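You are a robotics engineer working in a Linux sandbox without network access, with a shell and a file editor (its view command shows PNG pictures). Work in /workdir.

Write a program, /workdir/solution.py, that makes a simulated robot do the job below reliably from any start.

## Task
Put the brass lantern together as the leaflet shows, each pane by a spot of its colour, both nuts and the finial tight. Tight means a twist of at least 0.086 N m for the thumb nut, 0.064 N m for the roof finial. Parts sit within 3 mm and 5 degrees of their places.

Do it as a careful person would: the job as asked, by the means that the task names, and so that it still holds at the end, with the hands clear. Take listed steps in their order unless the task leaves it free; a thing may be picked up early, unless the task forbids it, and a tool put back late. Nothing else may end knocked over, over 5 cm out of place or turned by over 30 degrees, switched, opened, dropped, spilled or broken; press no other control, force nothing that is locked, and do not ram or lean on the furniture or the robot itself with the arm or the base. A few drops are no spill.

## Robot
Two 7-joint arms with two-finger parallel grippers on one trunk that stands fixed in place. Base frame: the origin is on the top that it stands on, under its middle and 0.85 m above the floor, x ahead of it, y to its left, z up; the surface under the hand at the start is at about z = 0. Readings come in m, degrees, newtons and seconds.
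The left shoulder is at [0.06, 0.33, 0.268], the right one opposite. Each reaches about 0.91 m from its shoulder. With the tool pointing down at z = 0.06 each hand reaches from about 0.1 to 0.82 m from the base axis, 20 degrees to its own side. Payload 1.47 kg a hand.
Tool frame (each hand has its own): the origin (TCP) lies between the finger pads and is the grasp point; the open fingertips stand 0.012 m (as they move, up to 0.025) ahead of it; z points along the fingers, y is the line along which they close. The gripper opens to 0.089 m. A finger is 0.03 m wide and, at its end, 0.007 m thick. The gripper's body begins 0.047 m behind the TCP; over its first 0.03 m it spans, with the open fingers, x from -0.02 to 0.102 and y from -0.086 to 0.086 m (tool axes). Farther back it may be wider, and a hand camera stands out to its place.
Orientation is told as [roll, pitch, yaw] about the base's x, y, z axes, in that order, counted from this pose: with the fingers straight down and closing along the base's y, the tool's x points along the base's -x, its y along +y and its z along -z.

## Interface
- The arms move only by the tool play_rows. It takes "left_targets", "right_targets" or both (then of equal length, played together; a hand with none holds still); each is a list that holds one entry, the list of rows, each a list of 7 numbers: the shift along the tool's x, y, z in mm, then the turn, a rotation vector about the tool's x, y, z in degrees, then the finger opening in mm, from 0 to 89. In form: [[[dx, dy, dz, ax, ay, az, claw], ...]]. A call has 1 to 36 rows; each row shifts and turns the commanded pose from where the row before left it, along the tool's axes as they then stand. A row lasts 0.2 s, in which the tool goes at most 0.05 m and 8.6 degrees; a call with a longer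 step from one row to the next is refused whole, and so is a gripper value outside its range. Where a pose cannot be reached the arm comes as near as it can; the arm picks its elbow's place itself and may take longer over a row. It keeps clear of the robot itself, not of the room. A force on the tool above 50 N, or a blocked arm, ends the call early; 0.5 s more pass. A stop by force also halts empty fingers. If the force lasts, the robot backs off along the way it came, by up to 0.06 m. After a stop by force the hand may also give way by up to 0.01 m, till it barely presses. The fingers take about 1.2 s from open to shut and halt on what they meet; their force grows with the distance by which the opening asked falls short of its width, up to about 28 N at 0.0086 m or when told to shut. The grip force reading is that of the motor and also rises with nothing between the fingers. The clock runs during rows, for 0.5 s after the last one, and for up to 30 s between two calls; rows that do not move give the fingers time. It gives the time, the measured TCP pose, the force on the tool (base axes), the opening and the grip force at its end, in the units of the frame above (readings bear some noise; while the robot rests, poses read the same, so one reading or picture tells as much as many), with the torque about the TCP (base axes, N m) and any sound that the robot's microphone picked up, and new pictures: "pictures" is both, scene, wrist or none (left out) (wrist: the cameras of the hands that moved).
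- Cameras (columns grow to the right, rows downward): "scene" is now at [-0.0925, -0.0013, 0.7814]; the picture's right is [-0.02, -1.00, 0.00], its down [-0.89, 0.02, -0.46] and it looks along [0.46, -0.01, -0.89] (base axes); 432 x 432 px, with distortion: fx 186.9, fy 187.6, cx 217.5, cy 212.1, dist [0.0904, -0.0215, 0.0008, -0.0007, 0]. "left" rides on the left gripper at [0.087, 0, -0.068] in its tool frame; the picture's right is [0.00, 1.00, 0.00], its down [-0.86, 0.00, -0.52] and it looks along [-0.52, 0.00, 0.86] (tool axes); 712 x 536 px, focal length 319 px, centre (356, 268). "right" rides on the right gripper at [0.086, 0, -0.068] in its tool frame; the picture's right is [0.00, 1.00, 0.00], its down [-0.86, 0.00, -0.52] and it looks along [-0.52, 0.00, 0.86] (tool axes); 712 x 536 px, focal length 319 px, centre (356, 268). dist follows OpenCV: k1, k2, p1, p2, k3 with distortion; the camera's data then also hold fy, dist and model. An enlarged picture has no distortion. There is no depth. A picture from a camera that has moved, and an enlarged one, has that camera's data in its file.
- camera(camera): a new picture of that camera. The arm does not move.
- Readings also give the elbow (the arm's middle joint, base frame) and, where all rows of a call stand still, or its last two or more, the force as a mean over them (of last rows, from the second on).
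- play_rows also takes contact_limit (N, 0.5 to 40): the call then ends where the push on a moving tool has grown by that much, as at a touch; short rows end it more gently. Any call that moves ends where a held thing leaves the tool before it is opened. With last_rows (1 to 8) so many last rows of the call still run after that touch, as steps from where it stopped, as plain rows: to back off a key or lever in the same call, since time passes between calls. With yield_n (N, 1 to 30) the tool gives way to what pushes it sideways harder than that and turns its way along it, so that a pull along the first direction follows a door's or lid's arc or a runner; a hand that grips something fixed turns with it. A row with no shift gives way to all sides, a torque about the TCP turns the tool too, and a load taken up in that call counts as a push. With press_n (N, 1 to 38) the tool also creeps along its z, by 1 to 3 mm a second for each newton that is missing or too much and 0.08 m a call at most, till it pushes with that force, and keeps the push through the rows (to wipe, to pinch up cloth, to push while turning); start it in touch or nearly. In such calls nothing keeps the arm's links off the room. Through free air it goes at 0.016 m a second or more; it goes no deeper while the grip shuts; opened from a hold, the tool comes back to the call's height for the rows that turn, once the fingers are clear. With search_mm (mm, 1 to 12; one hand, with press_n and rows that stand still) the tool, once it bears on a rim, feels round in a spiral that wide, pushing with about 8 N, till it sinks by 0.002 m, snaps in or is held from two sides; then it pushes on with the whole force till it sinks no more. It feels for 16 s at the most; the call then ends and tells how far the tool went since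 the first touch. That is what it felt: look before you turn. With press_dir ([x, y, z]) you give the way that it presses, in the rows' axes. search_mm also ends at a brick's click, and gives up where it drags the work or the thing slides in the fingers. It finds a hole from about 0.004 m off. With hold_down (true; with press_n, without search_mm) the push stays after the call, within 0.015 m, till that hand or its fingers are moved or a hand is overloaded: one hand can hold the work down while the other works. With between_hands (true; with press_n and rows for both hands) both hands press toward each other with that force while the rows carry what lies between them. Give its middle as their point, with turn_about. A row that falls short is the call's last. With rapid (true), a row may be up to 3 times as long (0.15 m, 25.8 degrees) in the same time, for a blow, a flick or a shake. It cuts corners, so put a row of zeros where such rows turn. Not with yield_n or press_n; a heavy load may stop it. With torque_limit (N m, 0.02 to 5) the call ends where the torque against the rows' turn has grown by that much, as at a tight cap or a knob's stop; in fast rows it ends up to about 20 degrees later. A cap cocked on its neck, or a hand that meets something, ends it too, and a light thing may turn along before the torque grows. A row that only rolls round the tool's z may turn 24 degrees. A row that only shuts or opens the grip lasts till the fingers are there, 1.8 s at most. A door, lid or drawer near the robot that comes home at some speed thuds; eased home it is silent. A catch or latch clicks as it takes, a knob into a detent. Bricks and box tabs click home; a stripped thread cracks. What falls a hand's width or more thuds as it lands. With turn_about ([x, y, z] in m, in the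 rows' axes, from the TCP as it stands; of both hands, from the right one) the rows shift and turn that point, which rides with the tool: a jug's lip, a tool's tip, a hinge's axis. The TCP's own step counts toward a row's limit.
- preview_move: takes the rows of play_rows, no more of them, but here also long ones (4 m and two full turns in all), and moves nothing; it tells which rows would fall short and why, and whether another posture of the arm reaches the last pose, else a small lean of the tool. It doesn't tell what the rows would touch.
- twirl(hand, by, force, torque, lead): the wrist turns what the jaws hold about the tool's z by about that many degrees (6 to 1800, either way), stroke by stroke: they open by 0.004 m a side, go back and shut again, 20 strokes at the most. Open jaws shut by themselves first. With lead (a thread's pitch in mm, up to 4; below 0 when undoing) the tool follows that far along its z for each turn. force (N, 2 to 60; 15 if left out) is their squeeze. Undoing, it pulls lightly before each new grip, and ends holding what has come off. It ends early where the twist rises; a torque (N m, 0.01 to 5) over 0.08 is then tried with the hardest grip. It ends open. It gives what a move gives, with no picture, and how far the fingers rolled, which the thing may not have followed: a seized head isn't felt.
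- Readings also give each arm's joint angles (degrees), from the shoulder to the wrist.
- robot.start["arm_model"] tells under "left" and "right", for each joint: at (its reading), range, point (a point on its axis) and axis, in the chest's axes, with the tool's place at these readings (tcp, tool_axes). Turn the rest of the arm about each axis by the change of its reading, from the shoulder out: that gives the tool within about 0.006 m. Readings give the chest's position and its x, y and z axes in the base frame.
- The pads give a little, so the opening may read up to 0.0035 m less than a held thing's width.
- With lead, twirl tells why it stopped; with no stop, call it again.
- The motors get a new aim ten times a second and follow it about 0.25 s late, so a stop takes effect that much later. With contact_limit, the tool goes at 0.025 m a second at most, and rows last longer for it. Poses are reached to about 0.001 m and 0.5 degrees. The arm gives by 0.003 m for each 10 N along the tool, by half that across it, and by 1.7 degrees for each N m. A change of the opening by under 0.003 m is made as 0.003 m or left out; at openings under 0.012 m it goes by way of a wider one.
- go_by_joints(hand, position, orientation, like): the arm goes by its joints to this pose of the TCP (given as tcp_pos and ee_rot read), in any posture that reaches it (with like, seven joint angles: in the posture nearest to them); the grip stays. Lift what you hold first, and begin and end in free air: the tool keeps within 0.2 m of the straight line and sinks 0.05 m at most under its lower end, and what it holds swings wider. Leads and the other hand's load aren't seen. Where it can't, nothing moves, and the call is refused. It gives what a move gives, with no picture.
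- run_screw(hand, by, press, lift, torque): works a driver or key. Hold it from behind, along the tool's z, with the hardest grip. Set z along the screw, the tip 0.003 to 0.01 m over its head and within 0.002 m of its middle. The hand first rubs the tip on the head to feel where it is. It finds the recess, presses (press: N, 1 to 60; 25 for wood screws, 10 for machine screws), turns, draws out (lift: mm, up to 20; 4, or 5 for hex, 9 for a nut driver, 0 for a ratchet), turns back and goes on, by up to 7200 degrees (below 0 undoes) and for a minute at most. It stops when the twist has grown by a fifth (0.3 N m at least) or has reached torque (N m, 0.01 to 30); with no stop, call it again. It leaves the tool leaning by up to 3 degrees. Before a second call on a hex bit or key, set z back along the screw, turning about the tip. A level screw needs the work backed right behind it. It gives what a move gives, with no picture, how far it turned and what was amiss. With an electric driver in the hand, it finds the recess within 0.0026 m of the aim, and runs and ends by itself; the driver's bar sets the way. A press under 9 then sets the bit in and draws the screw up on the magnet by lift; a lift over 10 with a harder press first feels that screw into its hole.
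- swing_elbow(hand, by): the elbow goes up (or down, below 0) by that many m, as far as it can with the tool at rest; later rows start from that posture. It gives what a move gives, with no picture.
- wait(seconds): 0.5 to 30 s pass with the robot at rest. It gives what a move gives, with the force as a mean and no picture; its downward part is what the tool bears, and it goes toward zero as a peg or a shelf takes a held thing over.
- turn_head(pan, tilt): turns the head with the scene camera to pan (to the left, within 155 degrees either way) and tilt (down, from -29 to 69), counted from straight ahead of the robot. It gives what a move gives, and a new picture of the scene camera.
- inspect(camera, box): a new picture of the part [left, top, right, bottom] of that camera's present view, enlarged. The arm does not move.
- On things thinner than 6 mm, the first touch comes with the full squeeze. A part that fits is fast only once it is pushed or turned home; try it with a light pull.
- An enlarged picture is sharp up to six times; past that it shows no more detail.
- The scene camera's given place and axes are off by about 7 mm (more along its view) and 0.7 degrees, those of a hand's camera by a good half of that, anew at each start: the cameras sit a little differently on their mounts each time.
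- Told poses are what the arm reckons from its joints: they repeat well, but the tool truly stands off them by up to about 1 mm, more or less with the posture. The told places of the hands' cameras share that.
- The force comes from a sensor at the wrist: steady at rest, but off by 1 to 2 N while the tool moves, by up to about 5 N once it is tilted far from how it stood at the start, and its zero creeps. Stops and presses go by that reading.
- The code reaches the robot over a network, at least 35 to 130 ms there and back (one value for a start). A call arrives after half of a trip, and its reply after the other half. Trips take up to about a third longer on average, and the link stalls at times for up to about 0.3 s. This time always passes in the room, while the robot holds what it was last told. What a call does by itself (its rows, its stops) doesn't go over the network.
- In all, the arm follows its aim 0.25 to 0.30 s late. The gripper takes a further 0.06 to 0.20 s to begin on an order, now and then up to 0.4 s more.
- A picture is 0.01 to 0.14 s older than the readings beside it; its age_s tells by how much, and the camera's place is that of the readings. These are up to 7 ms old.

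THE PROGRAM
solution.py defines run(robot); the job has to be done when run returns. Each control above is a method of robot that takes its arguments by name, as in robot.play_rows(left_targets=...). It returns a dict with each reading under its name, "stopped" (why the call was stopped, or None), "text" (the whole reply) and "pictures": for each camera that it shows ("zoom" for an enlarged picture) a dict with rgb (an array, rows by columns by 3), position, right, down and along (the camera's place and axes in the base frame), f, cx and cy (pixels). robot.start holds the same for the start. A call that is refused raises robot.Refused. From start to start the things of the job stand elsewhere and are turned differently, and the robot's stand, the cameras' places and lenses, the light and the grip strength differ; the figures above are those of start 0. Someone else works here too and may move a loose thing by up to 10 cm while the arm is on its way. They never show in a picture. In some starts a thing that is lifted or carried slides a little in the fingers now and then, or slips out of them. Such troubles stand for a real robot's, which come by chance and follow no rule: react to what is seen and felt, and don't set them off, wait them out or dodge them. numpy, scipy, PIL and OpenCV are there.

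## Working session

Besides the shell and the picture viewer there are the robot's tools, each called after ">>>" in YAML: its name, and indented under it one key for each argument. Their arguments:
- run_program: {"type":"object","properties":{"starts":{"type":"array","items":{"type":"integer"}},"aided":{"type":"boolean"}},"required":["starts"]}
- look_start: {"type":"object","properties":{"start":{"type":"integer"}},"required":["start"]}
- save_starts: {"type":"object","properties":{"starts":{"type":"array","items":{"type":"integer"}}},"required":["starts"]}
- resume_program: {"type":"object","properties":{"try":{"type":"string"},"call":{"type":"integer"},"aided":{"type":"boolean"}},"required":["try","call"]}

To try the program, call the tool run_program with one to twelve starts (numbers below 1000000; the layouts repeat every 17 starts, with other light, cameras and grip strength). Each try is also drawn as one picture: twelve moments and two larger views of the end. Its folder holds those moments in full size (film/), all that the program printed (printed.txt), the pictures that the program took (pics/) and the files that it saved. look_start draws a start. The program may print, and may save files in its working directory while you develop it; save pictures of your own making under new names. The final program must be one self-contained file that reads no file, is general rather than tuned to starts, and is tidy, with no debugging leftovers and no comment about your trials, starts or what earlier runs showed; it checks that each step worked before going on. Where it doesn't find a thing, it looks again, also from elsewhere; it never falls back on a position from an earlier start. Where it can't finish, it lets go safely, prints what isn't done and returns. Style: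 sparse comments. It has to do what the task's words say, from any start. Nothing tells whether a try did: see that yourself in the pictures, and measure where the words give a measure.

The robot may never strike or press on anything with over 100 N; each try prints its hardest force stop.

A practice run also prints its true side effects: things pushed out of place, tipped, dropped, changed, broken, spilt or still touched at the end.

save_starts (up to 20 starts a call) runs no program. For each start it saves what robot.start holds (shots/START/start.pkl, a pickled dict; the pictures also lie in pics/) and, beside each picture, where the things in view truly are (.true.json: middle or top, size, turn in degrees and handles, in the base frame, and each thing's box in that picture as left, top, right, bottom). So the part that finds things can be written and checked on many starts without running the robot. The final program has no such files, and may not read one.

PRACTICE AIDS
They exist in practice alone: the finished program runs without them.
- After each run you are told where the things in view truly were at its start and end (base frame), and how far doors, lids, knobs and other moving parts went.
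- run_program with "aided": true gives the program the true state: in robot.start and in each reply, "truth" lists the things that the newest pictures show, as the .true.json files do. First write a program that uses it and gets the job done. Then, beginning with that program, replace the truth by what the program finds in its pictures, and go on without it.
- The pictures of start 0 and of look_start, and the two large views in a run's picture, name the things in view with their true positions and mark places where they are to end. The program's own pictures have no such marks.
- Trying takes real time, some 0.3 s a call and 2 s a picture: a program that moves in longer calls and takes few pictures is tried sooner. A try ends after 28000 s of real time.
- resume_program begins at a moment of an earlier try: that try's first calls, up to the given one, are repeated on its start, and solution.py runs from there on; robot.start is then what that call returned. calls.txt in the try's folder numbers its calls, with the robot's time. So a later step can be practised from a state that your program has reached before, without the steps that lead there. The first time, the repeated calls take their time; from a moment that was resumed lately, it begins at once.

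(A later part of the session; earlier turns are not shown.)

>>> run_program:
  starts: [97,98,99,100,101,102,103,104,105,106,107,108]

```text
start 97: the program ran to its end; ended at 2119 s after 786 calls; force stops 0; side effects: none; picture: runs/055_start97/film.png
truly, at the start (base frame, m): lantern base middle [0.404, -0.09, 0.075], turned -172.0 degrees; candle cup middle [0.23, -0.131, 0.024], turned -44.0 degrees; short candle middle [0.316, 0.213, 0.037], turned 175.0 degrees; lantern column middle [0.207, 0.245, 0.05], turned -90.0 degrees; lantern column middle [0.207, 0.2, 0.05], turned -90.0 degrees; lantern column middle [0.207, 0.155, 0.05], turned -90.0 degrees; lantern column middle [0.257, 0.245, 0.05], turned -90.0 degrees; lantern column middle [0.257, 0.2, 0.05], turned -90.0 degrees; lantern column middle [0.257, 0.155, 0.05], turned -90.0 degrees; slotted crown middle [0.332, 0.09, 0.024], turned -90.0 degrees; red pane middle [0.198, -0.295, 0.059], turned -90.0 degrees; green pane middle [0.238, -0.22, 0.059], turned -90.0 degrees; blue pane middle [0.278, -0.295, 0.059], turned -90.0 degrees; red pane middle [0.278, -0.22, 0.059], turned -90.0 degrees; green pane middle [0.238, -0.295, 0.059], turned -90.0 degrees; blue pane middle [0.198, -0.22, 0.059], turned -90.0 degrees
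truly, at the end (base frame, m): lantern base middle [0.29, -0.091, 0.075], turned -172.0 degrees; candle cup middle [0.29, -0.092, 0.04], turned -165.0 degrees; short candle middle [0.291, -0.092, 0.057], turned -27.0 degrees; lantern column middle [0.225, -0.101, 0.065], turned 26.0 degrees; lantern column middle [0.264, -0.153, 0.065], turned 15.0 degrees; lantern column middle [0.249, -0.04, 0.065], turned -46.0 degrees; lantern column middle [0.315, -0.03, 0.065], turned -88.0 degrees; slotted crown middle [0.29, -0.091, 0.107], turned 129.0 degrees; green pane middle [0.237, -0.07, 0.075], turned 68.0 degrees; blue pane middle [0.335, -0.057, 0.075], turned -52.0 degrees; red pane middle [0.281, -0.035, 0.075], turned 8.0 degrees; blue pane middle [0.245, -0.126, 0.075], turned -52.0 degrees; lantern roof middle [0.291, -0.092, 0.148], turned 8.0 degrees; thumb nut middle [0.355, -0.082, 0.138], turned -18.0 degrees; thumb nut middle [0.224, -0.101, 0.138], turned 173.0 degrees; roof finial middle [0.291, -0.092, 0.198], turned 35.0 degrees
726 setback: the finial is not where it was
786 the lantern is together

start 98: the program ran to its end; ended at 2236 s after 832 calls; force stops 0; side effects: none; picture: runs/055_start98/film.png
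truly, at the start (base frame, m): lantern base middle [0.229, -0.11, 0.075], turned -2.0 degrees; candle cup middle [0.407, -0.124, 0.024], turned -78.0 degrees; short candle middle [0.306, 0.321, 0.011], turned -180.0 degrees; lantern column middle [0.207, 0.245, 0.05], turned -90.0 degrees; lantern column middle [0.207, 0.2, 0.05], turned -90.0 degrees; lantern column middle [0.207, 0.155, 0.05], turned -90.0 degrees; lantern column middle [0.257, 0.245, 0.05], turned -90.0 degrees; lantern column middle [0.257, 0.2, 0.05], turned -90.0 degrees; lantern column middle [0.257, 0.155, 0.05], turned -90.0 degrees; slotted crown middle [0.332, 0.09, 0.024], turned -90.0 degrees; red pane middle [0.198, -0.295, 0.059], turned -90.0 degrees; green pane middle [0.238, -0.22, 0.059], turned -90.0 degrees; blue pane middle [0.278, -0.295, 0.059], turned -90.0 degrees; red pane middle [0.278, -0.22, 0.059], turned -90.0 degrees; green pane middle [0.238, -0.295, 0.059], turned -90.0 degrees; blue pane middle [0.198, -0.22, 0.059], turned -90.0 degrees
truly, at the end (base frame, m): lantern base middle [0.291, -0.09, 0.075], turned -2.0 degrees; candle cup middle [0.291, -0.09, 0.04], turned 95.0 degrees; short candle middle [0.29, -0.09, 0.057], turned -34.0 degrees; lantern column middle [0.226, -0.089, 0.065], turned 14.0 degrees; lantern column middle [0.358, -0.093, 0.065], turned 153.0 degrees; lantern column middle [0.323, -0.148, 0.065], turned -39.0 degrees; lantern column middle [0.256, -0.147, 0.065], turned -4.0 degrees; lantern column middle [0.261, -0.032, 0.065], turned 94.0 degrees; lantern column middle [0.327, -0.035, 0.065], turned 37.0 degrees; slotted crown middle [0.292, -0.09, 0.107], turned 178.0 degrees; red pane middle [0.291, -0.148, 0.075], turned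 178.0 degrees; green pane middle [0.243, -0.059, 0.075], turned -122.0 degrees; blue pane middle [0.342, -0.063, 0.075], turned -62.0 degrees; red pane middle [0.294, -0.033, 0.075], turned 178.0 degrees; green pane middle [0.341, -0.12, 0.075], turned 58.0 degrees; blue pane middle [0.24, -0.116, 0.075], turned -62.0 degrees
478 setback: the part slipped out of the fingers
748 setback: the part slipped out of the fingers
832 the lantern is together

start 99: the program ran to its end; ended at 2130 s after 792 calls; force stops 0; side effects: none; picture: runs/055_start99/film.png
truly, at the start (base frame, m): lantern base middle [0.292, -0.085, 0.075], turned -90.0 degrees; candle cup middle [0.19, 0.037, 0.024], turned 123.0 degrees; short candle middle [0.361, 0.211, 0.037], turned 22.0 degrees; lantern column middle [0.207, 0.245, 0.05], turned -90.0 degrees; lantern column middle [0.207, 0.2, 0.05], turned -90.0 degrees; lantern column middle [0.207, 0.155, 0.05], turned -90.0 degrees; lantern column middle [0.257, 0.245, 0.05], turned -90.0 degrees; lantern column middle [0.257, 0.2, 0.05], turned -90.0 degrees; lantern column middle [0.257, 0.155, 0.05], turned -90.0 degrees; slotted crown middle [0.332, 0.09, 0.024], turned -90.0 degrees; red pane middle [0.198, -0.295, 0.059], turned -90.0 degrees; green pane middle [0.238, -0.22, 0.059], turned -90.0 degrees; blue pane middle [0.278, -0.295, 0.059], turned -90.0 degrees; red pane middle [0.278, -0.22, 0.059], turned -90.0 degrees; green pane middle [0.238, -0.295, 0.059], turned -90.0 degrees; blue pane middle [0.198, -0.22, 0.059], turned -90.0 degrees
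truly, at the end (base frame, m): lantern base middle [0.292, -0.084, 0.075], turned -90.0 degrees; short candle middle [0.292, -0.086, 0.057], turned 81.0 degrees; lantern column middle [0.235, -0.118, 0.065], turned 37.0 degrees; lantern column middle [0.293, -0.15, 0.065], turned 35.0 degrees; lantern column middle [0.348, -0.051, 0.065], turned 5.0 degrees; lantern column middle [0.234, -0.051, 0.065], turned -3.0 degrees; slotted crown middle [0.292, -0.085, 0.107], turned -90.0 degrees; blue pane middle [0.263, -0.035, 0.075], turned 30.0 degrees; red pane middle [0.234, -0.085, 0.075], turned -90.0 degrees; lantern roof middle [0.291, -0.086, 0.148], turned -90.0 degrees; thumb nut middle [0.291, -0.018, 0.138], turned -40.0 degrees; thumb nut middle [0.292, -0.15, 0.138], turned 72.0 degrees; roof finial middle [0.291, -0.086, 0.198], turned -77.0 degrees
179 setback: the part slipped out of the fingers
285 setback: the part slipped out of the fingers
552 setback: the part slipped out of the fingers
792 the lantern is together

start 100: the program ran to its end; ended at 2037 s after 722 calls; force stops 0; side effects: none; picture: runs/055_start100/film.png
truly, at the start (base frame, m): lantern base middle [0.292, 0.065, 0.075], turned -90.0 degrees; candle cup middle [0.32, -0.049, 0.024], turned 98.0 degrees; short candle middle [0.255, 0.451, 0.025], turned 74.0 degrees; lantern column middle [0.207, 0.395, 0.05], turned -90.0 degrees; lantern column middle [0.207, 0.305, 0.05], turned -90.0 degrees; lantern column middle [0.257, 0.395, 0.05], turned -90.0 degrees; lantern column middle [0.257, 0.35, 0.05], turned -90.0 degrees; lantern column middle [0.257, 0.305, 0.05], turned -90.0 degrees; slotted crown middle [0.332, 0.24, 0.024], turned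 -90.0 degrees; red pane middle [0.198, -0.145, 0.059], turned -90.0 degrees; green pane middle [0.238, -0.07, 0.059], turned -90.0 degrees; blue pane middle [0.278, -0.145, 0.059], turned -90.0 degrees; red pane middle [0.278, -0.07, 0.059], turned -90.0 degrees; green pane middle [0.238, -0.145, 0.059], turned -90.0 degrees; blue pane middle [0.198, -0.07, 0.059], turned -90.0 degrees; lantern roof middle [0.298, -0.291, 0.049], turned 67.0 degrees
truly, at the end (base frame, m): lantern base middle [0.292, 0.065, 0.075], turned -90.0 degrees; short candle middle [0.292, 0.064, 0.057], turned -21.0 degrees; lantern column middle [0.348, 0.032, 0.065], turned 90.0 degrees; lantern column middle [0.234, 0.033, 0.065], turned -159.0 degrees; lantern column middle [0.349, 0.098, 0.065], turned 75.0 degrees; lantern column middle [0.235, 0.099, 0.065], turned -131.0 degrees; slotted crown middle [0.293, 0.065, 0.107], turned -31.0 degrees; green pane middle [0.263, 0.016, 0.075], turned 150.0 degrees; red pane middle [0.236, 0.065, 0.075], turned 90.0 degrees; lantern roof middle [0.293, 0.065, 0.148], turned 89.0 degrees; thumb nut middle [0.292, 0.131, 0.138], turned 45.0 degrees; thumb nut middle [0.292, -0.001, 0.138], turned 67.0 degrees; roof finial middle [0.293, 0.065, 0.198], turned -135.0 degrees
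504 setback: the nut is not where it was
722 the lantern is together

start 101: the program ran to its end; ended at 2114 s after 763 calls; force stops 0; side effects: none; picture: runs/055_start101/film.png
truly, at the start (base frame, m): lantern base middle [0.382, -0.069, 0.075], turned -174.0 degrees; candle cup middle [0.182, 0.105, 0.024], turned -114.0 degrees; short candle middle [0.292, 0.299, 0.037], turned 97.0 degrees; lantern column middle [0.204, 0.264, 0.05], turned -90.0 degrees; lantern column middle [0.204, 0.219, 0.05], turned -90.0 degrees; lantern column middle [0.205, 0.174, 0.05], turned -90.0 degrees; lantern column middle [0.254, 0.264, 0.05], turned -90.0 degrees; lantern column middle [0.254, 0.219, 0.05], turned -90.0 degrees; lantern column middle [0.255, 0.174, 0.05], turned -90.0 degrees; slotted crown middle [0.33, 0.109, 0.024], turned -90.0 degrees; red pane middle [0.197, -0.276, 0.059], turned -90.0 degrees; green pane middle [0.237, -0.201, 0.059], turned -90.0 degrees; blue pane middle [0.277, -0.276, 0.059], turned -90.0 degrees; red pane middle [0.277, -0.201, 0.059], turned -90.0 degrees; green pane middle [0.237, -0.276, 0.059], turned -90.0 degrees; blue pane middle [0.197, -0.201, 0.059], turned -90.0 degrees
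truly, at the end (base frame, m): lantern base middle [0.283, -0.073, 0.075], turned -177.0 degrees; lantern column middle [0.217, -0.077, 0.065], turned -154.0 degrees; lantern column middle [0.253, -0.133, 0.065], turned -11.0 degrees; lantern column middle [0.246, -0.019, 0.065], turned -90.0 degrees; slotted crown middle [0.283, -0.073, 0.107], turned -177.0 degrees; green pane middle [0.232, -0.049, 0.075], turned -116.0 degrees; blue pane middle [0.236, -0.105, 0.075], turned 124.0 degrees; lantern roof middle [0.284, -0.075, 0.148], turned 3.0 degrees; thumb nut middle [0.217, -0.077, 0.138], turned -70.0 degrees; thumb nut middle [0.349, -0.07, 0.138], turned 169.0 degrees; roof finial middle [0.284, -0.075, 0.198], turned -139.0 degrees
763 the lantern is together

start 102: the program ran to its end; ended at 2588 s after 985 calls; force stops 0; side effects: none; picture: runs/055_start102/film.png
truly, at the start (base frame, m): lantern base middle [0.292, 0.015, 0.075], turned -90.0 degrees; candle cup middle [0.212, 0.14, 0.024], turned -90.0 degrees; short candle middle [0.362, 0.338, 0.037], turned 38.0 degrees; lantern column middle [0.207, 0.345, 0.05], turned -90.0 degrees; lantern column middle [0.207, 0.3, 0.05], turned -90.0 degrees; lantern column middle [0.207, 0.255, 0.05], turned -90.0 degrees; lantern column middle [0.257, 0.345, 0.05], turned -90.0 degrees; lantern column middle [0.257, 0.3, 0.05], turned -90.0 degrees; lantern column middle [0.257, 0.255, 0.05], turned -90.0 degrees; slotted crown middle [0.332, 0.19, 0.024], turned -90.0 degrees; red pane middle [0.198, -0.195, 0.059], turned -90.0 degrees; green pane middle [0.238, -0.12, 0.059], turned -90.0 degrees; blue pane middle [0.278, -0.195, 0.059], turned -90.0 degrees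; red pane middle [0.278, -0.12, 0.059], turned -90.0 degrees; green pane middle [0.238, -0.195, 0.059], turned -90.0 degrees; blue pane middle [0.198, -0.12, 0.059], turned -90.0 degrees
truly, at the end (base frame, m): lantern base middle [0.291, 0.017, 0.075], turned -89.0 degrees; short candle middle [0.291, 0.016, 0.057], turned 86.0 degrees; lantern column middle [0.234, 0.049, 0.065], turned 173.0 degrees; lantern column middle [0.235, -0.017, 0.065], turned -129.0 degrees; slotted crown middle [0.292, 0.017, 0.107], turned -89.0 degrees; green pane middle [0.263, -0.033, 0.075], turned -29.0 degrees; red pane middle [0.235, 0.016, 0.075], turned -90.0 degrees; lantern roof middle [0.292, 0.017, 0.148], turned -90.0 degrees; thumb nut middle [0.291, 0.083, 0.138], turned -109.0 degrees; thumb nut middle [0.292, -0.049, 0.138], turned 86.0 degrees; roof finial middle [0.292, 0.017, 0.198], turned -110.0 degrees
150 setback: the part slipped out of the fingers
575 setback: the part slipped out of the fingers
667 setback: the part slipped out of the fingers
859 setback: the part slipped out of the fingers
985 the lantern is together

start 103: the program ran to its end; ended at 1996 s after 729 calls; force stops 0; side effects: none; picture: runs/055_start103/film.png
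truly, at the start (base frame, m): lantern base middle [0.34, -0.098, 0.075], turned -15.0 degrees; candle cup middle [0.204, 0.039, 0.024], turned -91.0 degrees; short candle middle [0.26, 0.321, 0.025], turned 74.0 degrees; lantern column middle [0.203, 0.245, 0.05], turned -91.0 degrees; lantern column middle [0.202, 0.2, 0.05], turned -91.0 degrees; lantern column middle [0.201, 0.155, 0.05], turned -91.0 degrees; lantern column middle [0.253, 0.244, 0.05], turned -91.0 degrees; lantern column middle [0.252, 0.199, 0.05], turned -91.0 degrees; lantern column middle [0.251, 0.154, 0.05], turned -91.0 degrees; slotted crown middle [0.325, 0.087, 0.024], turned -91.0 degrees; red pane middle [0.184, -0.295, 0.059], turned -91.0 degrees; green pane middle [0.226, -0.221, 0.059], turned -91.0 degrees; blue pane middle [0.264, -0.297, 0.059], turned -91.0 degrees; red pane middle [0.266, -0.222, 0.059], turned -91.0 degrees; green pane middle [0.224, -0.296, 0.059], turned -91.0 degrees; blue pane middle [0.186, -0.22, 0.059], turned -91.0 degrees
truly, at the end (base frame, m): lantern base middle [0.281, -0.093, 0.075], turned -14.0 degrees; lantern column middle [0.217, -0.076, 0.065], turned 1.0 degrees; lantern column middle [0.235, -0.14, 0.065], turned 50.0 degrees; lantern column middle [0.263, -0.029, 0.065], turned 135.0 degrees; slotted crown middle [0.282, -0.093, 0.107], turned -134.0 degrees; green pane middle [0.24, -0.053, 0.075], turned 46.0 degrees; blue pane middle [0.226, -0.109, 0.075], turned -74.0 degrees; lantern roof middle [0.282, -0.093, 0.148], turned 166.0 degrees; thumb nut middle [0.217, -0.077, 0.138], turned 139.0 degrees; thumb nut middle [0.345, -0.109, 0.138], turned 178.0 degrees; roof finial middle [0.282, -0.093, 0.198], turned 19.0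 degrees
729 the lantern is together

start 104: the program ran to its end; ended at 2006 s after 730 calls; force stops 0; side effects: none; picture: runs/055_start104/film.png
truly, at the start (base frame, m): lantern base middle [0.292, 0.015, 0.075], turned -90.0 degrees; candle cup middle [0.212, 0.14, 0.024], turned -90.0 degrees; short candle middle [0.325, 0.379, 0.037], turned -147.0 degrees; lantern column middle [0.207, 0.345, 0.05], turned -90.0 degrees; lantern column middle [0.207, 0.3, 0.05], turned -90.0 degrees; lantern column middle [0.207, 0.255, 0.05], turned -90.0 degrees; lantern column middle [0.257, 0.345, 0.05], turned -90.0 degrees; lantern column middle [0.257, 0.3, 0.05], turned -90.0 degrees; lantern column middle [0.257, 0.255, 0.05], turned -90.0 degrees; slotted crown middle [0.332, 0.19, 0.024], turned -90.0 degrees; red pane middle [0.198, -0.195, 0.059], turned -90.0 degrees; green pane middle [0.238, -0.12, 0.059], turned -90.0 degrees; blue pane middle [0.278, -0.195, 0.059], turned -90.0 degrees; red pane middle [0.278, -0.12, 0.059], turned -90.0 degrees; green pane middle [0.238, -0.195, 0.059], turned -90.0 degrees; blue pane middle [0.198, -0.12, 0.059], turned -90.0 degrees
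truly, at the end (base frame, m): lantern base middle [0.292, 0.015, 0.075], turned -90.0 degrees; short candle middle [0.293, 0.015, 0.057], turned -113.0 degrees; lantern column middle [0.349, 0.047, 0.065], turned 68.0 degrees; lantern column middle [0.234, 0.048, 0.065], turned -137.0 degrees; lantern column middle [0.234, -0.018, 0.065], turned -142.0 degrees; slotted crown middle [0.292, 0.016, 0.107], turned -90.0 degrees; red pane middle [0.234, 0.016, 0.075], turned 90.0 degrees; lantern roof middle [0.291, 0.016, 0.148], turned -91.0 degrees; thumb nut middle [0.291, -0.051, 0.138], turned 95.0 degrees; thumb nut middle [0.292, 0.081, 0.138], turned -87.0 degrees; roof finial middle [0.291, 0.016, 0.198], turned 15.0 degrees
730 the lantern is together

start 105: the program ran to its end; ended at 2711 s after 1045 calls; force stops 0; side effects: none; picture: runs/055_start105/film.png
truly, at the start (base frame, m): lantern base middle [0.292, 0.065, 0.075], turned -90.0 degrees; candle cup middle [0.16, 0.195, 0.019], turned -152.0 degrees; short candle middle [0.217, 0.468, 0.011], turned 180.0 degrees; lantern column middle [0.207, 0.395, 0.05], turned -90.0 degrees; lantern column middle [0.207, 0.35, 0.05], turned -90.0 degrees; lantern column middle [0.207, 0.305, 0.05], turned -90.0 degrees; lantern column middle [0.257, 0.395, 0.05], turned -90.0 degrees; lantern column middle [0.257, 0.35, 0.05], turned -90.0 degrees; lantern column middle [0.257, 0.305, 0.05], turned -90.0 degrees; slotted crown middle [0.332, 0.24, 0.024], turned -90.0 degrees; red pane middle [0.198, -0.145, 0.059], turned -90.0 degrees; green pane middle [0.238, -0.07, 0.059], turned -90.0 degrees; blue pane middle [0.278, -0.145, 0.059], turned -90.0 degrees; red pane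 middle [0.278, -0.07, 0.059], turned -90.0 degrees; green pane middle [0.238, -0.145, 0.059], turned -90.0 degrees; blue pane middle [0.198, -0.07, 0.059], turned -90.0 degrees
truly, at the end (base frame, m): lantern base middle [0.292, 0.065, 0.075], turned -90.0 degrees; lantern column middle [0.234, 0.033, 0.065], turned -175.0 degrees; lantern column middle [0.235, 0.098, 0.066], turned 130.0 degrees; lantern column middle [0.349, 0.098, 0.066], turned 100.0 degrees; slotted crown middle [0.292, 0.065, 0.107], turned -31.0 degrees; green pane middle [0.263, 0.017, 0.075], turned -31.0 degrees; red pane middle [0.234, 0.065, 0.075], turned 90.0 degrees; lantern roof middle [0.291, 0.065, 0.148], turned 90.0 degrees; thumb nut middle [0.291, -0.001, 0.138], turned -147.0 degrees; thumb nut middle [0.292, 0.131, 0.139], turned 173.0 degrees; roof finial middle [0.291, 0.065, 0.198], turned -177.0 degrees
45 setback: the base did not stay in place
564 setback: the nut lies otherwise than it seemed
681 setback: the nut is not where it was
730 setback: the fingers missed the nut
778 setback: the fingers missed the nut
840 setback: the nut has shifted in the fingers
878 setback: the nut is not where it was
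1045 the lantern is together

start 106: the program ran to its end; ended at 2255 s after 846 calls; force stops 0; side effects: none; picture: runs/055_start106/film.png
truly, at the start (base frame, m): lantern base middle [0.292, 0.015, 0.075], turned -90.0 degrees; candle cup middle [0.159, 0.267, 0.018], turned -148.0 degrees; short candle middle [0.216, 0.211, 0.037], turned 39.0 degrees; lantern column middle [0.207, 0.345, 0.05], turned -90.0 degrees; lantern column middle [0.207, 0.3, 0.05], turned -90.0 degrees; lantern column middle [0.207, 0.255, 0.05], turned -90.0 degrees; lantern column middle [0.257, 0.345, 0.05], turned -90.0 degrees; lantern column middle [0.257, 0.3, 0.05], turned -90.0 degrees; lantern column middle [0.257, 0.255, 0.05], turned -90.0 degrees; slotted crown middle [0.332, 0.19, 0.024], turned -90.0 degrees; red pane middle [0.198, -0.195, 0.059], turned -90.0 degrees; green pane middle [0.238, -0.12, 0.059], turned -90.0 degrees; blue pane middle [0.278, -0.195, 0.059], turned -90.0 degrees; red pane middle [0.278, -0.12, 0.059], turned -90.0 degrees; green pane middle [0.238, -0.195, 0.059], turned -90.0 degrees; blue pane middle [0.198, -0.12, 0.059], turned -90.0 degrees
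truly, at the end (base frame, m): lantern base middle [0.292, 0.015, 0.075], turned -90.0 degrees; slotted crown middle [0.292, 0.014, 0.107], turned -90.0 degrees; red pane middle [0.235, 0.015, 0.075], turned -90.0 degrees; lantern roof middle [0.292, 0.015, 0.148], turned -90.0 degrees; thumb nut middle [0.292, -0.051, 0.138], turned 122.0 degrees; thumb nut middle [0.292, 0.081, 0.138], turned 1.0 degrees; roof finial middle [0.292, 0.015, 0.198], turned -144.0 degrees
557 setback: the part slipped out of the fingers
660 setback: the nut is not where it was
846 the lantern is together

start 107: the program ran to its end; ended at 2394 s after 850 calls; force stops 0; side effects: none; picture: runs/055_start107/film.png
truly, at the start (base frame, m): lantern base middle [0.292, 0.015, 0.075], turned -90.0 degrees; candle cup middle [0.212, 0.14, 0.024], turned -90.0 degrees; short candle middle [0.291, 0.314, 0.037], turned -169.0 degrees; lantern column middle [0.207, 0.345, 0.05], turned -90.0 degrees; lantern column middle [0.207, 0.3, 0.05], turned -90.0 degrees; lantern column middle [0.207, 0.255, 0.05], turned -90.0 degrees; lantern column middle [0.257, 0.345, 0.05], turned -90.0 degrees; lantern column middle [0.257, 0.3, 0.05], turned -90.0 degrees; lantern column middle [0.257, 0.255, 0.05], turned -90.0 degrees; slotted crown middle [0.332, 0.19, 0.024], turned -90.0 degrees; red pane middle [0.198, -0.195, 0.059], turned -90.0 degrees; green pane middle [0.238, -0.12, 0.059], turned -90.0 degrees; blue pane middle [0.278, -0.195, 0.059], turned -90.0 degrees; red pane middle [0.278, -0.12, 0.059], turned -90.0 degrees; green pane middle [0.238, -0.195, 0.059], turned -90.0 degrees; blue pane middle [0.198, -0.12, 0.059], turned -90.0 degrees
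truly, at the end (base frame, m): lantern base middle [0.292, 0.015, 0.075], turned -90.0 degrees; candle cup middle [0.292, 0.016, 0.04], turned -82.0 degrees; short candle middle [0.292, 0.015, 0.057], turned 63.0 degrees; lantern column middle [0.349, 0.048, 0.065], turned 74.0 degrees; lantern column middle [0.235, 0.048, 0.065], turned -123.0 degrees; lantern column middle [0.235, -0.018, 0.065], turned -131.0 degrees; slotted crown middle [0.292, 0.015, 0.107], turned -91.0 degrees; green pane middle [0.263, -0.034, 0.075], turned -30.0 degrees; blue pane middle [0.264, 0.065, 0.075], turned 30.0 degrees; red pane middle [0.235, 0.016, 0.075], turned -90.0 degrees; green pane middle [0.322, 0.064, 0.075], turned -30.0 degrees; lantern roof middle [0.292, 0.015, 0.148], turned 89.0 degrees; thumb nut middle [0.292, -0.051, 0.138], turned 63.0 degrees; thumb nut middle [0.292, 0.081, 0.138], turned 75.0 degrees; roof finial middle [0.292, 0.015, 0.198], turned -151.0 degrees
599 setback: the part slipped out of the fingers
740 setback: the part slipped out of the fingers
850 the lantern is together

start 108: the program ran to its end; ended at 2078 s after 763 calls; force stops 0; side effects: none; picture: runs/055_start108/film.png
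truly, at the start (base frame, m): lantern base middle [0.292, 0.015, 0.075], turned -90.0 degrees; candle cup middle [0.404, -0.05, 0.024], turned -50.0 degrees; short candle middle [0.203, 0.422, 0.011], turned 0.0 degrees; lantern column middle [0.207, 0.345, 0.05], turned -90.0 degrees; lantern column middle [0.207, 0.3, 0.05], turned -90.0 degrees; lantern column middle [0.207, 0.255, 0.05], turned -90.0 degrees; lantern column middle [0.257, 0.345, 0.05], turned -90.0 degrees; lantern column middle [0.257, 0.3, 0.05], turned -90.0 degrees; lantern column middle [0.257, 0.255, 0.05], turned -90.0 degrees; slotted crown middle [0.332, 0.19, 0.024], turned -90.0 degrees; red pane middle [0.198, -0.195, 0.059], turned -90.0 degrees; green pane middle [0.238, -0.12, 0.059], turned -90.0 degrees; blue pane middle [0.278, -0.195, 0.059], turned -90.0 degrees; red pane middle [0.278, -0.12, 0.059], turned -90.0 degrees; green pane middle [0.238, -0.195, 0.059], turned -90.0 degrees; blue pane middle [0.198, -0.12, 0.059], turned -90.0 degrees
truly, at the end (base frame, m): lantern base middle [0.292, 0.015, 0.075], turned -90.0 degrees; candle cup middle [0.292, 0.014, 0.04], turned 44.0 degrees; short candle middle [0.292, 0.013, 0.057], turned 20.0 degrees; lantern column middle [0.292, -0.051, 0.065], turned -150.0 degrees; lantern column middle [0.349, -0.019, 0.065], turned 146.0 degrees; lantern column middle [0.292, 0.081, 0.065], turned -142.0 degrees; lantern column middle [0.349, 0.048, 0.065], turned 75.0 degrees; lantern column middle [0.235, 0.048, 0.065], turned -136.0 degrees; lantern column middle [0.234, -0.018, 0.065], turned -141.0 degrees; slotted crown middle [0.293, 0.015, 0.107], turned -90.0 degrees; green pane middle [0.263, -0.034, 0.075], turned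 -30.0 degrees; blue pane middle [0.265, 0.065, 0.075], turned -150.0 degrees; red pane middle [0.235, 0.015, 0.075], turned 90.0 degrees; blue pane middle [0.321, -0.034, 0.075], turned -150.0 degrees; lantern roof middle [0.293, 0.015, 0.148], turned -90.0 degrees; thumb nut middle [0.292, 0.081, 0.138], turned 87.0 degrees
604 setback: the nut is not where it was
763 the lantern is together
```

```bash
cd /workdir; ls; ls dev; wc -l dev/*.py
```

```text
dev
pics
runs
shots
solution.py
start0
__pycache__
arm.py
build.py
cal008.pkl
crops.py
data.py
dbg.py
dims.py
ed.py
find.py
full.sh
job.py
kin0.py
lib0.py
log.txt
mkstates.py
mont.py
old
parts.py
plan.py
res.sh
sb.sh
show.py
states
t_c.py
t_c2.py
t_dbg.py
t_find.py
t_first.py
t_flip.py
t_into.py
t_m2.py
t_marks.py
t_mask.py
t_mc.py
t_nut.py
t_nut2.py
t_pane.py
t_pane2.py
t_pane3.py
t_plan.py
t_prev.py
t_prev2.py
t_prev3.py
t_short.py
t_tilt.py
t_why.py
t_x.py
t_y.py
t_z.py
tf.sh
vis.py
Racks: slot 5, rails 6 wide x 14 high x 50. Pane tapered 2.7x1.2 at BOTH ends (reversible). Pane slot in crown: +-1.5 mm in-plane.
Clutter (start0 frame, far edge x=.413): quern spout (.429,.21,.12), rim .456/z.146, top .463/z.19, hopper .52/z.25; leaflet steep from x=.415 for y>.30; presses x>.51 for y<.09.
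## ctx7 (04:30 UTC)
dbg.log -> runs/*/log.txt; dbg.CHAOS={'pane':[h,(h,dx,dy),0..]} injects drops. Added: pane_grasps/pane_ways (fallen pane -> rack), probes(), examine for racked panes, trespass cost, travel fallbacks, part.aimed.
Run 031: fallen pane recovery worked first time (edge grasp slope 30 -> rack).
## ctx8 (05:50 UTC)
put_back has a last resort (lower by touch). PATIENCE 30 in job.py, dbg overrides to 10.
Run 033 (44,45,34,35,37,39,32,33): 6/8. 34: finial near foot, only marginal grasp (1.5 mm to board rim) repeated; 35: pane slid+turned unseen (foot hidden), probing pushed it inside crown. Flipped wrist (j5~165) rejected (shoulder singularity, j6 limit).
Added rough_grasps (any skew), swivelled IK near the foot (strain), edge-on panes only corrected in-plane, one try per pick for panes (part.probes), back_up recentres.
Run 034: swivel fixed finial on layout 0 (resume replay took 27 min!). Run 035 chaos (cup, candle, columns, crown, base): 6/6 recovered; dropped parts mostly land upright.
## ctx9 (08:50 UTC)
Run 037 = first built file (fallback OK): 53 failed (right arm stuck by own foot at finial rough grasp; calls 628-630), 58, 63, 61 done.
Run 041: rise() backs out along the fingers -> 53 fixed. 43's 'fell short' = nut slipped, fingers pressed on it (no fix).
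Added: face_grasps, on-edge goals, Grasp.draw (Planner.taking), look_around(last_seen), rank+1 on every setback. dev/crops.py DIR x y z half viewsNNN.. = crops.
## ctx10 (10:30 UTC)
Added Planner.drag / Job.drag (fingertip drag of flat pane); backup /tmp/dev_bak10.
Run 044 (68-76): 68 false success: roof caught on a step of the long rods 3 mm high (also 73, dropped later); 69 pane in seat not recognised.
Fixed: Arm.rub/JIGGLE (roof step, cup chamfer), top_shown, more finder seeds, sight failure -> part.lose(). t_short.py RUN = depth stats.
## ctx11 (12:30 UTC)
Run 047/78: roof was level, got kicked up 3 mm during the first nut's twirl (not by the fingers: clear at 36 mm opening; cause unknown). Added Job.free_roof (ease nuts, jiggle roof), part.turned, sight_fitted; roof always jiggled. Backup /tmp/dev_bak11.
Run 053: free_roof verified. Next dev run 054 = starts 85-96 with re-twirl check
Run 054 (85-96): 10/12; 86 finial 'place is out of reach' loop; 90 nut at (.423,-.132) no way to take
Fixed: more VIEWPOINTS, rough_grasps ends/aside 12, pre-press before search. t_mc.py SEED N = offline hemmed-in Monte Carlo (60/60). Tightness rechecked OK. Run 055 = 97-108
   232 dev/arm.py
    18 dev/build.py
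    11 dev/crops.py
     8 dev/data.py
    91 dev/dbg.py
    61 dev/dims.py
     4 dev/ed.py
   259 dev/find.py
   789 dev/job.py
    28 dev/kin0.py
    60 dev/lib0.py
    15 dev/mkstates.py
    13 dev/mont.py
   109 dev/parts.py
   287 dev/plan.py
    11 dev/show.py
    11 dev/t_c.py
    12 dev/t_c2.py
    25 dev/t_dbg.py
    42 dev/t_find.py
    16 dev/t_first.py
    13 dev/t_flip.py
    24 dev/t_into.py
    12 dev/t_m2.py
    19 dev/t_marks.py
     9 dev/t_mask.py
    47 dev/t_mc.py
    13 dev/t_nut.py
    11 dev/t_nut2.py
    22 dev/t_pane.py
    14 dev/t_pane2.py
    18 dev/t_pane3.py
    27 dev/t_plan.py
    25 dev/t_prev.py
    26 dev/t_prev2.py
    26 dev/t_prev3.py
    14 dev/t_short.py
    15 dev/t_tilt.py
    37 dev/t_why.py
    21 dev/t_x.py
    16 dev/t_y.py
    10 dev/t_z.py
   312 dev/vis.py
  2833 total
```

```bash
cd /workdir; ls runs/055_start98 runs/055_start108; grep -h "fitted" runs/055_start98/log.txt | tail -8; echo; grep -h "fitted" runs/055_start108/log.txt | tail -8; cat runs/055_start98/printed.txt | tail -30
```

```text
runs/055_start108:
calls.txt
film
film.png
log.txt
o001.jpg
o001.pkl
o002.jpg
o002.pkl
o003.jpg
o003.pkl
o004.jpg
o004.pkl
o005.jpg
o005.pkl
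o006.jpg
o006.pkl
o007.jpg
o007.pkl
o008.jpg
o008.pkl
o009.jpg
o009.pkl
o010.jpg
o010.pkl
o011.jpg
o011.pkl
o012.jpg
o012.pkl
o013.jpg
o013.pkl
o014.jpg
o014.pkl
o015.jpg
o015.pkl
o016.jpg
o016.pkl
o017.jpg
o017.pkl
o018.jpg
o018.pkl
o019.jpg
o019.pkl
o020.jpg
o020.pkl
o021.jpg
o021.pkl
o022.jpg
o022.pkl
o023.jpg
o023.pkl
o024.jpg
o024.pkl
o025.jpg
o025.pkl
o026.jpg
o026.pkl
o027.jpg
o027.pkl
o028.jpg
o028.pkl
o029.jpg
o029.pkl
o030.jpg
o030.pkl
o031.jpg
o031.pkl
o032.jpg
o032.pkl
o033.jpg
o033.pkl
o034.jpg
o034.pkl
o035.jpg
o035.pkl
o036.jpg
o036.pkl
o037.jpg
o037.pkl
o038.jpg
o038.pkl
o039.jpg
o039.pkl
o040.jpg
o040.pkl
o041.jpg
o041.pkl
o042.jpg
o042.pkl
o043.jpg
o043.pkl
o044.jpg
o044.pkl
o045.jpg
o045.pkl
o046.jpg
o046.pkl
o047.jpg
o047.pkl
o048.jpg
o048.pkl
o049.jpg
o049.pkl
o050.jpg
o050.pkl
o051.jpg
o051.pkl
o052.jpg
o052.pkl
o053.jpg
o053.pkl
o054.jpg
o054.pkl
o055.jpg
o055.pkl
o056.jpg
o056.pkl
o057.jpg
o057.pkl
o058.jpg
o058.pkl
o059.jpg
o059.pkl
o060.jpg
o060.pkl
o061.jpg
o061.pkl
o062.jpg
o062.pkl
o063.jpg
o063.pkl
o064.jpg
o064.pkl
o065.jpg
o065.pkl
o066.jpg
o066.pkl
o067.jpg
o067.pkl
o068.jpg
o068.pkl
o069.jpg
o069.pkl
o070.jpg
o070.pkl
o071.jpg
o071.pkl
o072.jpg
o072.pkl
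o073.jpg
o073.pkl
o074.jpg
o074.pkl
o075.jpg
o075.pkl
o076.jpg
o076.pkl
o077.jpg
o077.pkl
o078.jpg
o078.pkl
o079.jpg
o079.pkl
o080.jpg
o080.pkl
o081.jpg
o081.pkl
o082.jpg
o082.pkl
o083.jpg
o083.pkl
o084.jpg
o084.pkl
o085.jpg
o085.pkl
o086.jpg
o086.pkl
o087.jpg
o087.pkl
o088.jpg
o088.pkl
o089.jpg
o089.pkl
o090.jpg
o090.pkl
o091.jpg
o091.pkl
o092.jpg
o092.pkl
o093.jpg
o093.pkl
o094.jpg
o094.pkl
o095.jpg
o095.pkl
o096.jpg
o096.pkl
pics
printed.txt
solution.py
state0060.pkl
state0079.pkl
state0104.pkl
state0125.pkl
state0145.pkl
state0166.pkl
state0189.pkl
state0210.pkl
state0231.pkl
state0253.pkl
state0283.pkl
state0306.pkl
state0338.pkl
state0363.pkl
state0386.pkl
state0410.pkl
state0455.pkl
state0484.pkl
state0523.pkl
state0559.pkl
state0590.pkl
state0633.pkl
state0661.pkl
state0688.pkl
state0722.pkl
state0757.pkl
views0060.pkl
views0633.pkl

runs/055_start98:
calls.txt
film
film.png
log.txt
o001.jpg
o001.pkl
o002.jpg
o002.pkl
o003.jpg
o003.pkl
o004.jpg
o004.pkl
o005.jpg
o005.pkl
o006.jpg
o006.pkl
o007.jpg
o007.pkl
o008.jpg
o008.pkl
o009.jpg
o009.pkl
o010.jpg
o010.pkl
o011.jpg
o011.pkl
o012.jpg
o012.pkl
o013.jpg
o013.pkl
o014.jpg
o014.pkl
o015.jpg
o015.pkl
o016.jpg
o016.pkl
o017.jpg
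o017.pkl
o018.jpg
o018.pkl
o019.jpg
o019.pkl
o020.jpg
o020.pkl
o021.jpg
o021.pkl
o022.jpg
o022.pkl
o023.jpg
o023.pkl
o024.jpg
o024.pkl
o025.jpg
o025.pkl
o026.jpg
o026.pkl
o027.jpg
o027.pkl
o028.jpg
o028.pkl
o029.jpg
o029.pkl
o030.jpg
o030.pkl
o031.jpg
o031.pkl
o032.jpg
o032.pkl
o033.jpg
o033.pkl
o034.jpg
o034.pkl
o035.jpg
o035.pkl
o036.jpg
o036.pkl
o037.jpg
o037.pkl
o038.jpg
o038.pkl
o039.jpg
o039.pkl
o040.jpg
o040.pkl
o041.jpg
o041.pkl
o042.jpg
o042.pkl
o043.jpg
o043.pkl
o044.jpg
o044.pkl
o045.jpg
o045.pkl
o046.jpg
o046.pkl
o047.jpg
o047.pkl
o048.jpg
o048.pkl
o049.jpg
o049.pkl
o050.jpg
o050.pkl
o051.jpg
o051.pkl
o052.jpg
o052.pkl
o053.jpg
o053.pkl
o054.jpg
o054.pkl
o055.jpg
o055.pkl
o056.jpg
o056.pkl
o057.jpg
o057.pkl
o058.jpg
o058.pkl
o059.jpg
o059.pkl
o060.jpg
o060.pkl
o061.jpg
o061.pkl
o062.jpg
o062.pkl
o063.jpg
o063.pkl
o064.jpg
o064.pkl
o065.jpg
o065.pkl
o066.jpg
o066.pkl
o067.jpg
o067.pkl
o068.jpg
o068.pkl
o069.jpg
o069.pkl
o070.jpg
o070.pkl
o071.jpg
o071.pkl
o072.jpg
o072.pkl
o073.jpg
o073.pkl
o074.jpg
o074.pkl
o075.jpg
o075.pkl
o076.jpg
o076.pkl
o077.jpg
o077.pkl
o078.jpg
o078.pkl
o079.jpg
o079.pkl
o080.jpg
o080.pkl
o081.jpg
o081.pkl
o082.jpg
o082.pkl
o083.jpg
o083.pkl
o084.jpg
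o084.pkl
o085.jpg
o085.pkl
o086.jpg
o086.pkl
o087.jpg
o087.pkl
o088.jpg
o088.pkl
o089.jpg
o089.pkl
o090.jpg
o090.pkl
o091.jpg
o091.pkl
o092.jpg
o092.pkl
o093.jpg
o093.pkl
o094.jpg
o094.pkl
o095.jpg
o095.pkl
o096.jpg
o096.pkl
o097.jpg
o097.pkl
o098.jpg
o098.pkl
o099.jpg
o099.pkl
o100.jpg
o100.pkl
o101.jpg
o101.pkl
o102.jpg
o102.pkl
o103.jpg
o103.pkl
o104.jpg
o104.pkl
o105.jpg
o105.pkl
o106.jpg
o106.pkl
o107.jpg
o107.pkl
o108.jpg
o108.pkl
o109.jpg
o109.pkl
o110.jpg
o110.pkl
pics
printed.txt
solution.py
state0058.pkl
state0073.pkl
state0101.pkl
state0130.pkl
state0152.pkl
state0172.pkl
state0203.pkl
state0234.pkl
state0254.pkl
state0275.pkl
state0296.pkl
state0318.pkl
state0337.pkl
state0369.pkl
state0401.pkl
state0425.pkl
state0453.pkl
state0501.pkl
state0531.pkl
state0560.pkl
state0583.pkl
state0610.pkl
state0639.pkl
state0663.pkl
state0696.pkl
state0723.pkl
state0776.pkl
state0799.pkl
state0827.pkl
views0058.pkl
views0501.pkl
views0776.pkl
62/139 fitted base [0.3177 0.1919 -0.4762] 0.7063 0 #1
639/1472 fitted nut [-0.1515 -0.3236 0.5864] 0.473 2185 #85
723/1841 fitted nut [-0.4 -0.2 -1.1] 0.6581 2176 #98
827/2227 fitted finial [-0.1733 0.0459 0.1637] 0.5142 2144 #110

559/1324 fitted nut [-0.7055 0.0451 0.4568] 0.4679 2193 #73
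661/1690 fitted nut [-0.1926 0.1298 -0.5195] 0.662 2172 #83
757/2068 fitted finial [-0.1100 -0.2978 -0.2989] 0.5662 2146 #96
478 setback: the part slipped out of the fingers
748 setback: the part slipped out of the fingers
832 the lantern is together
```

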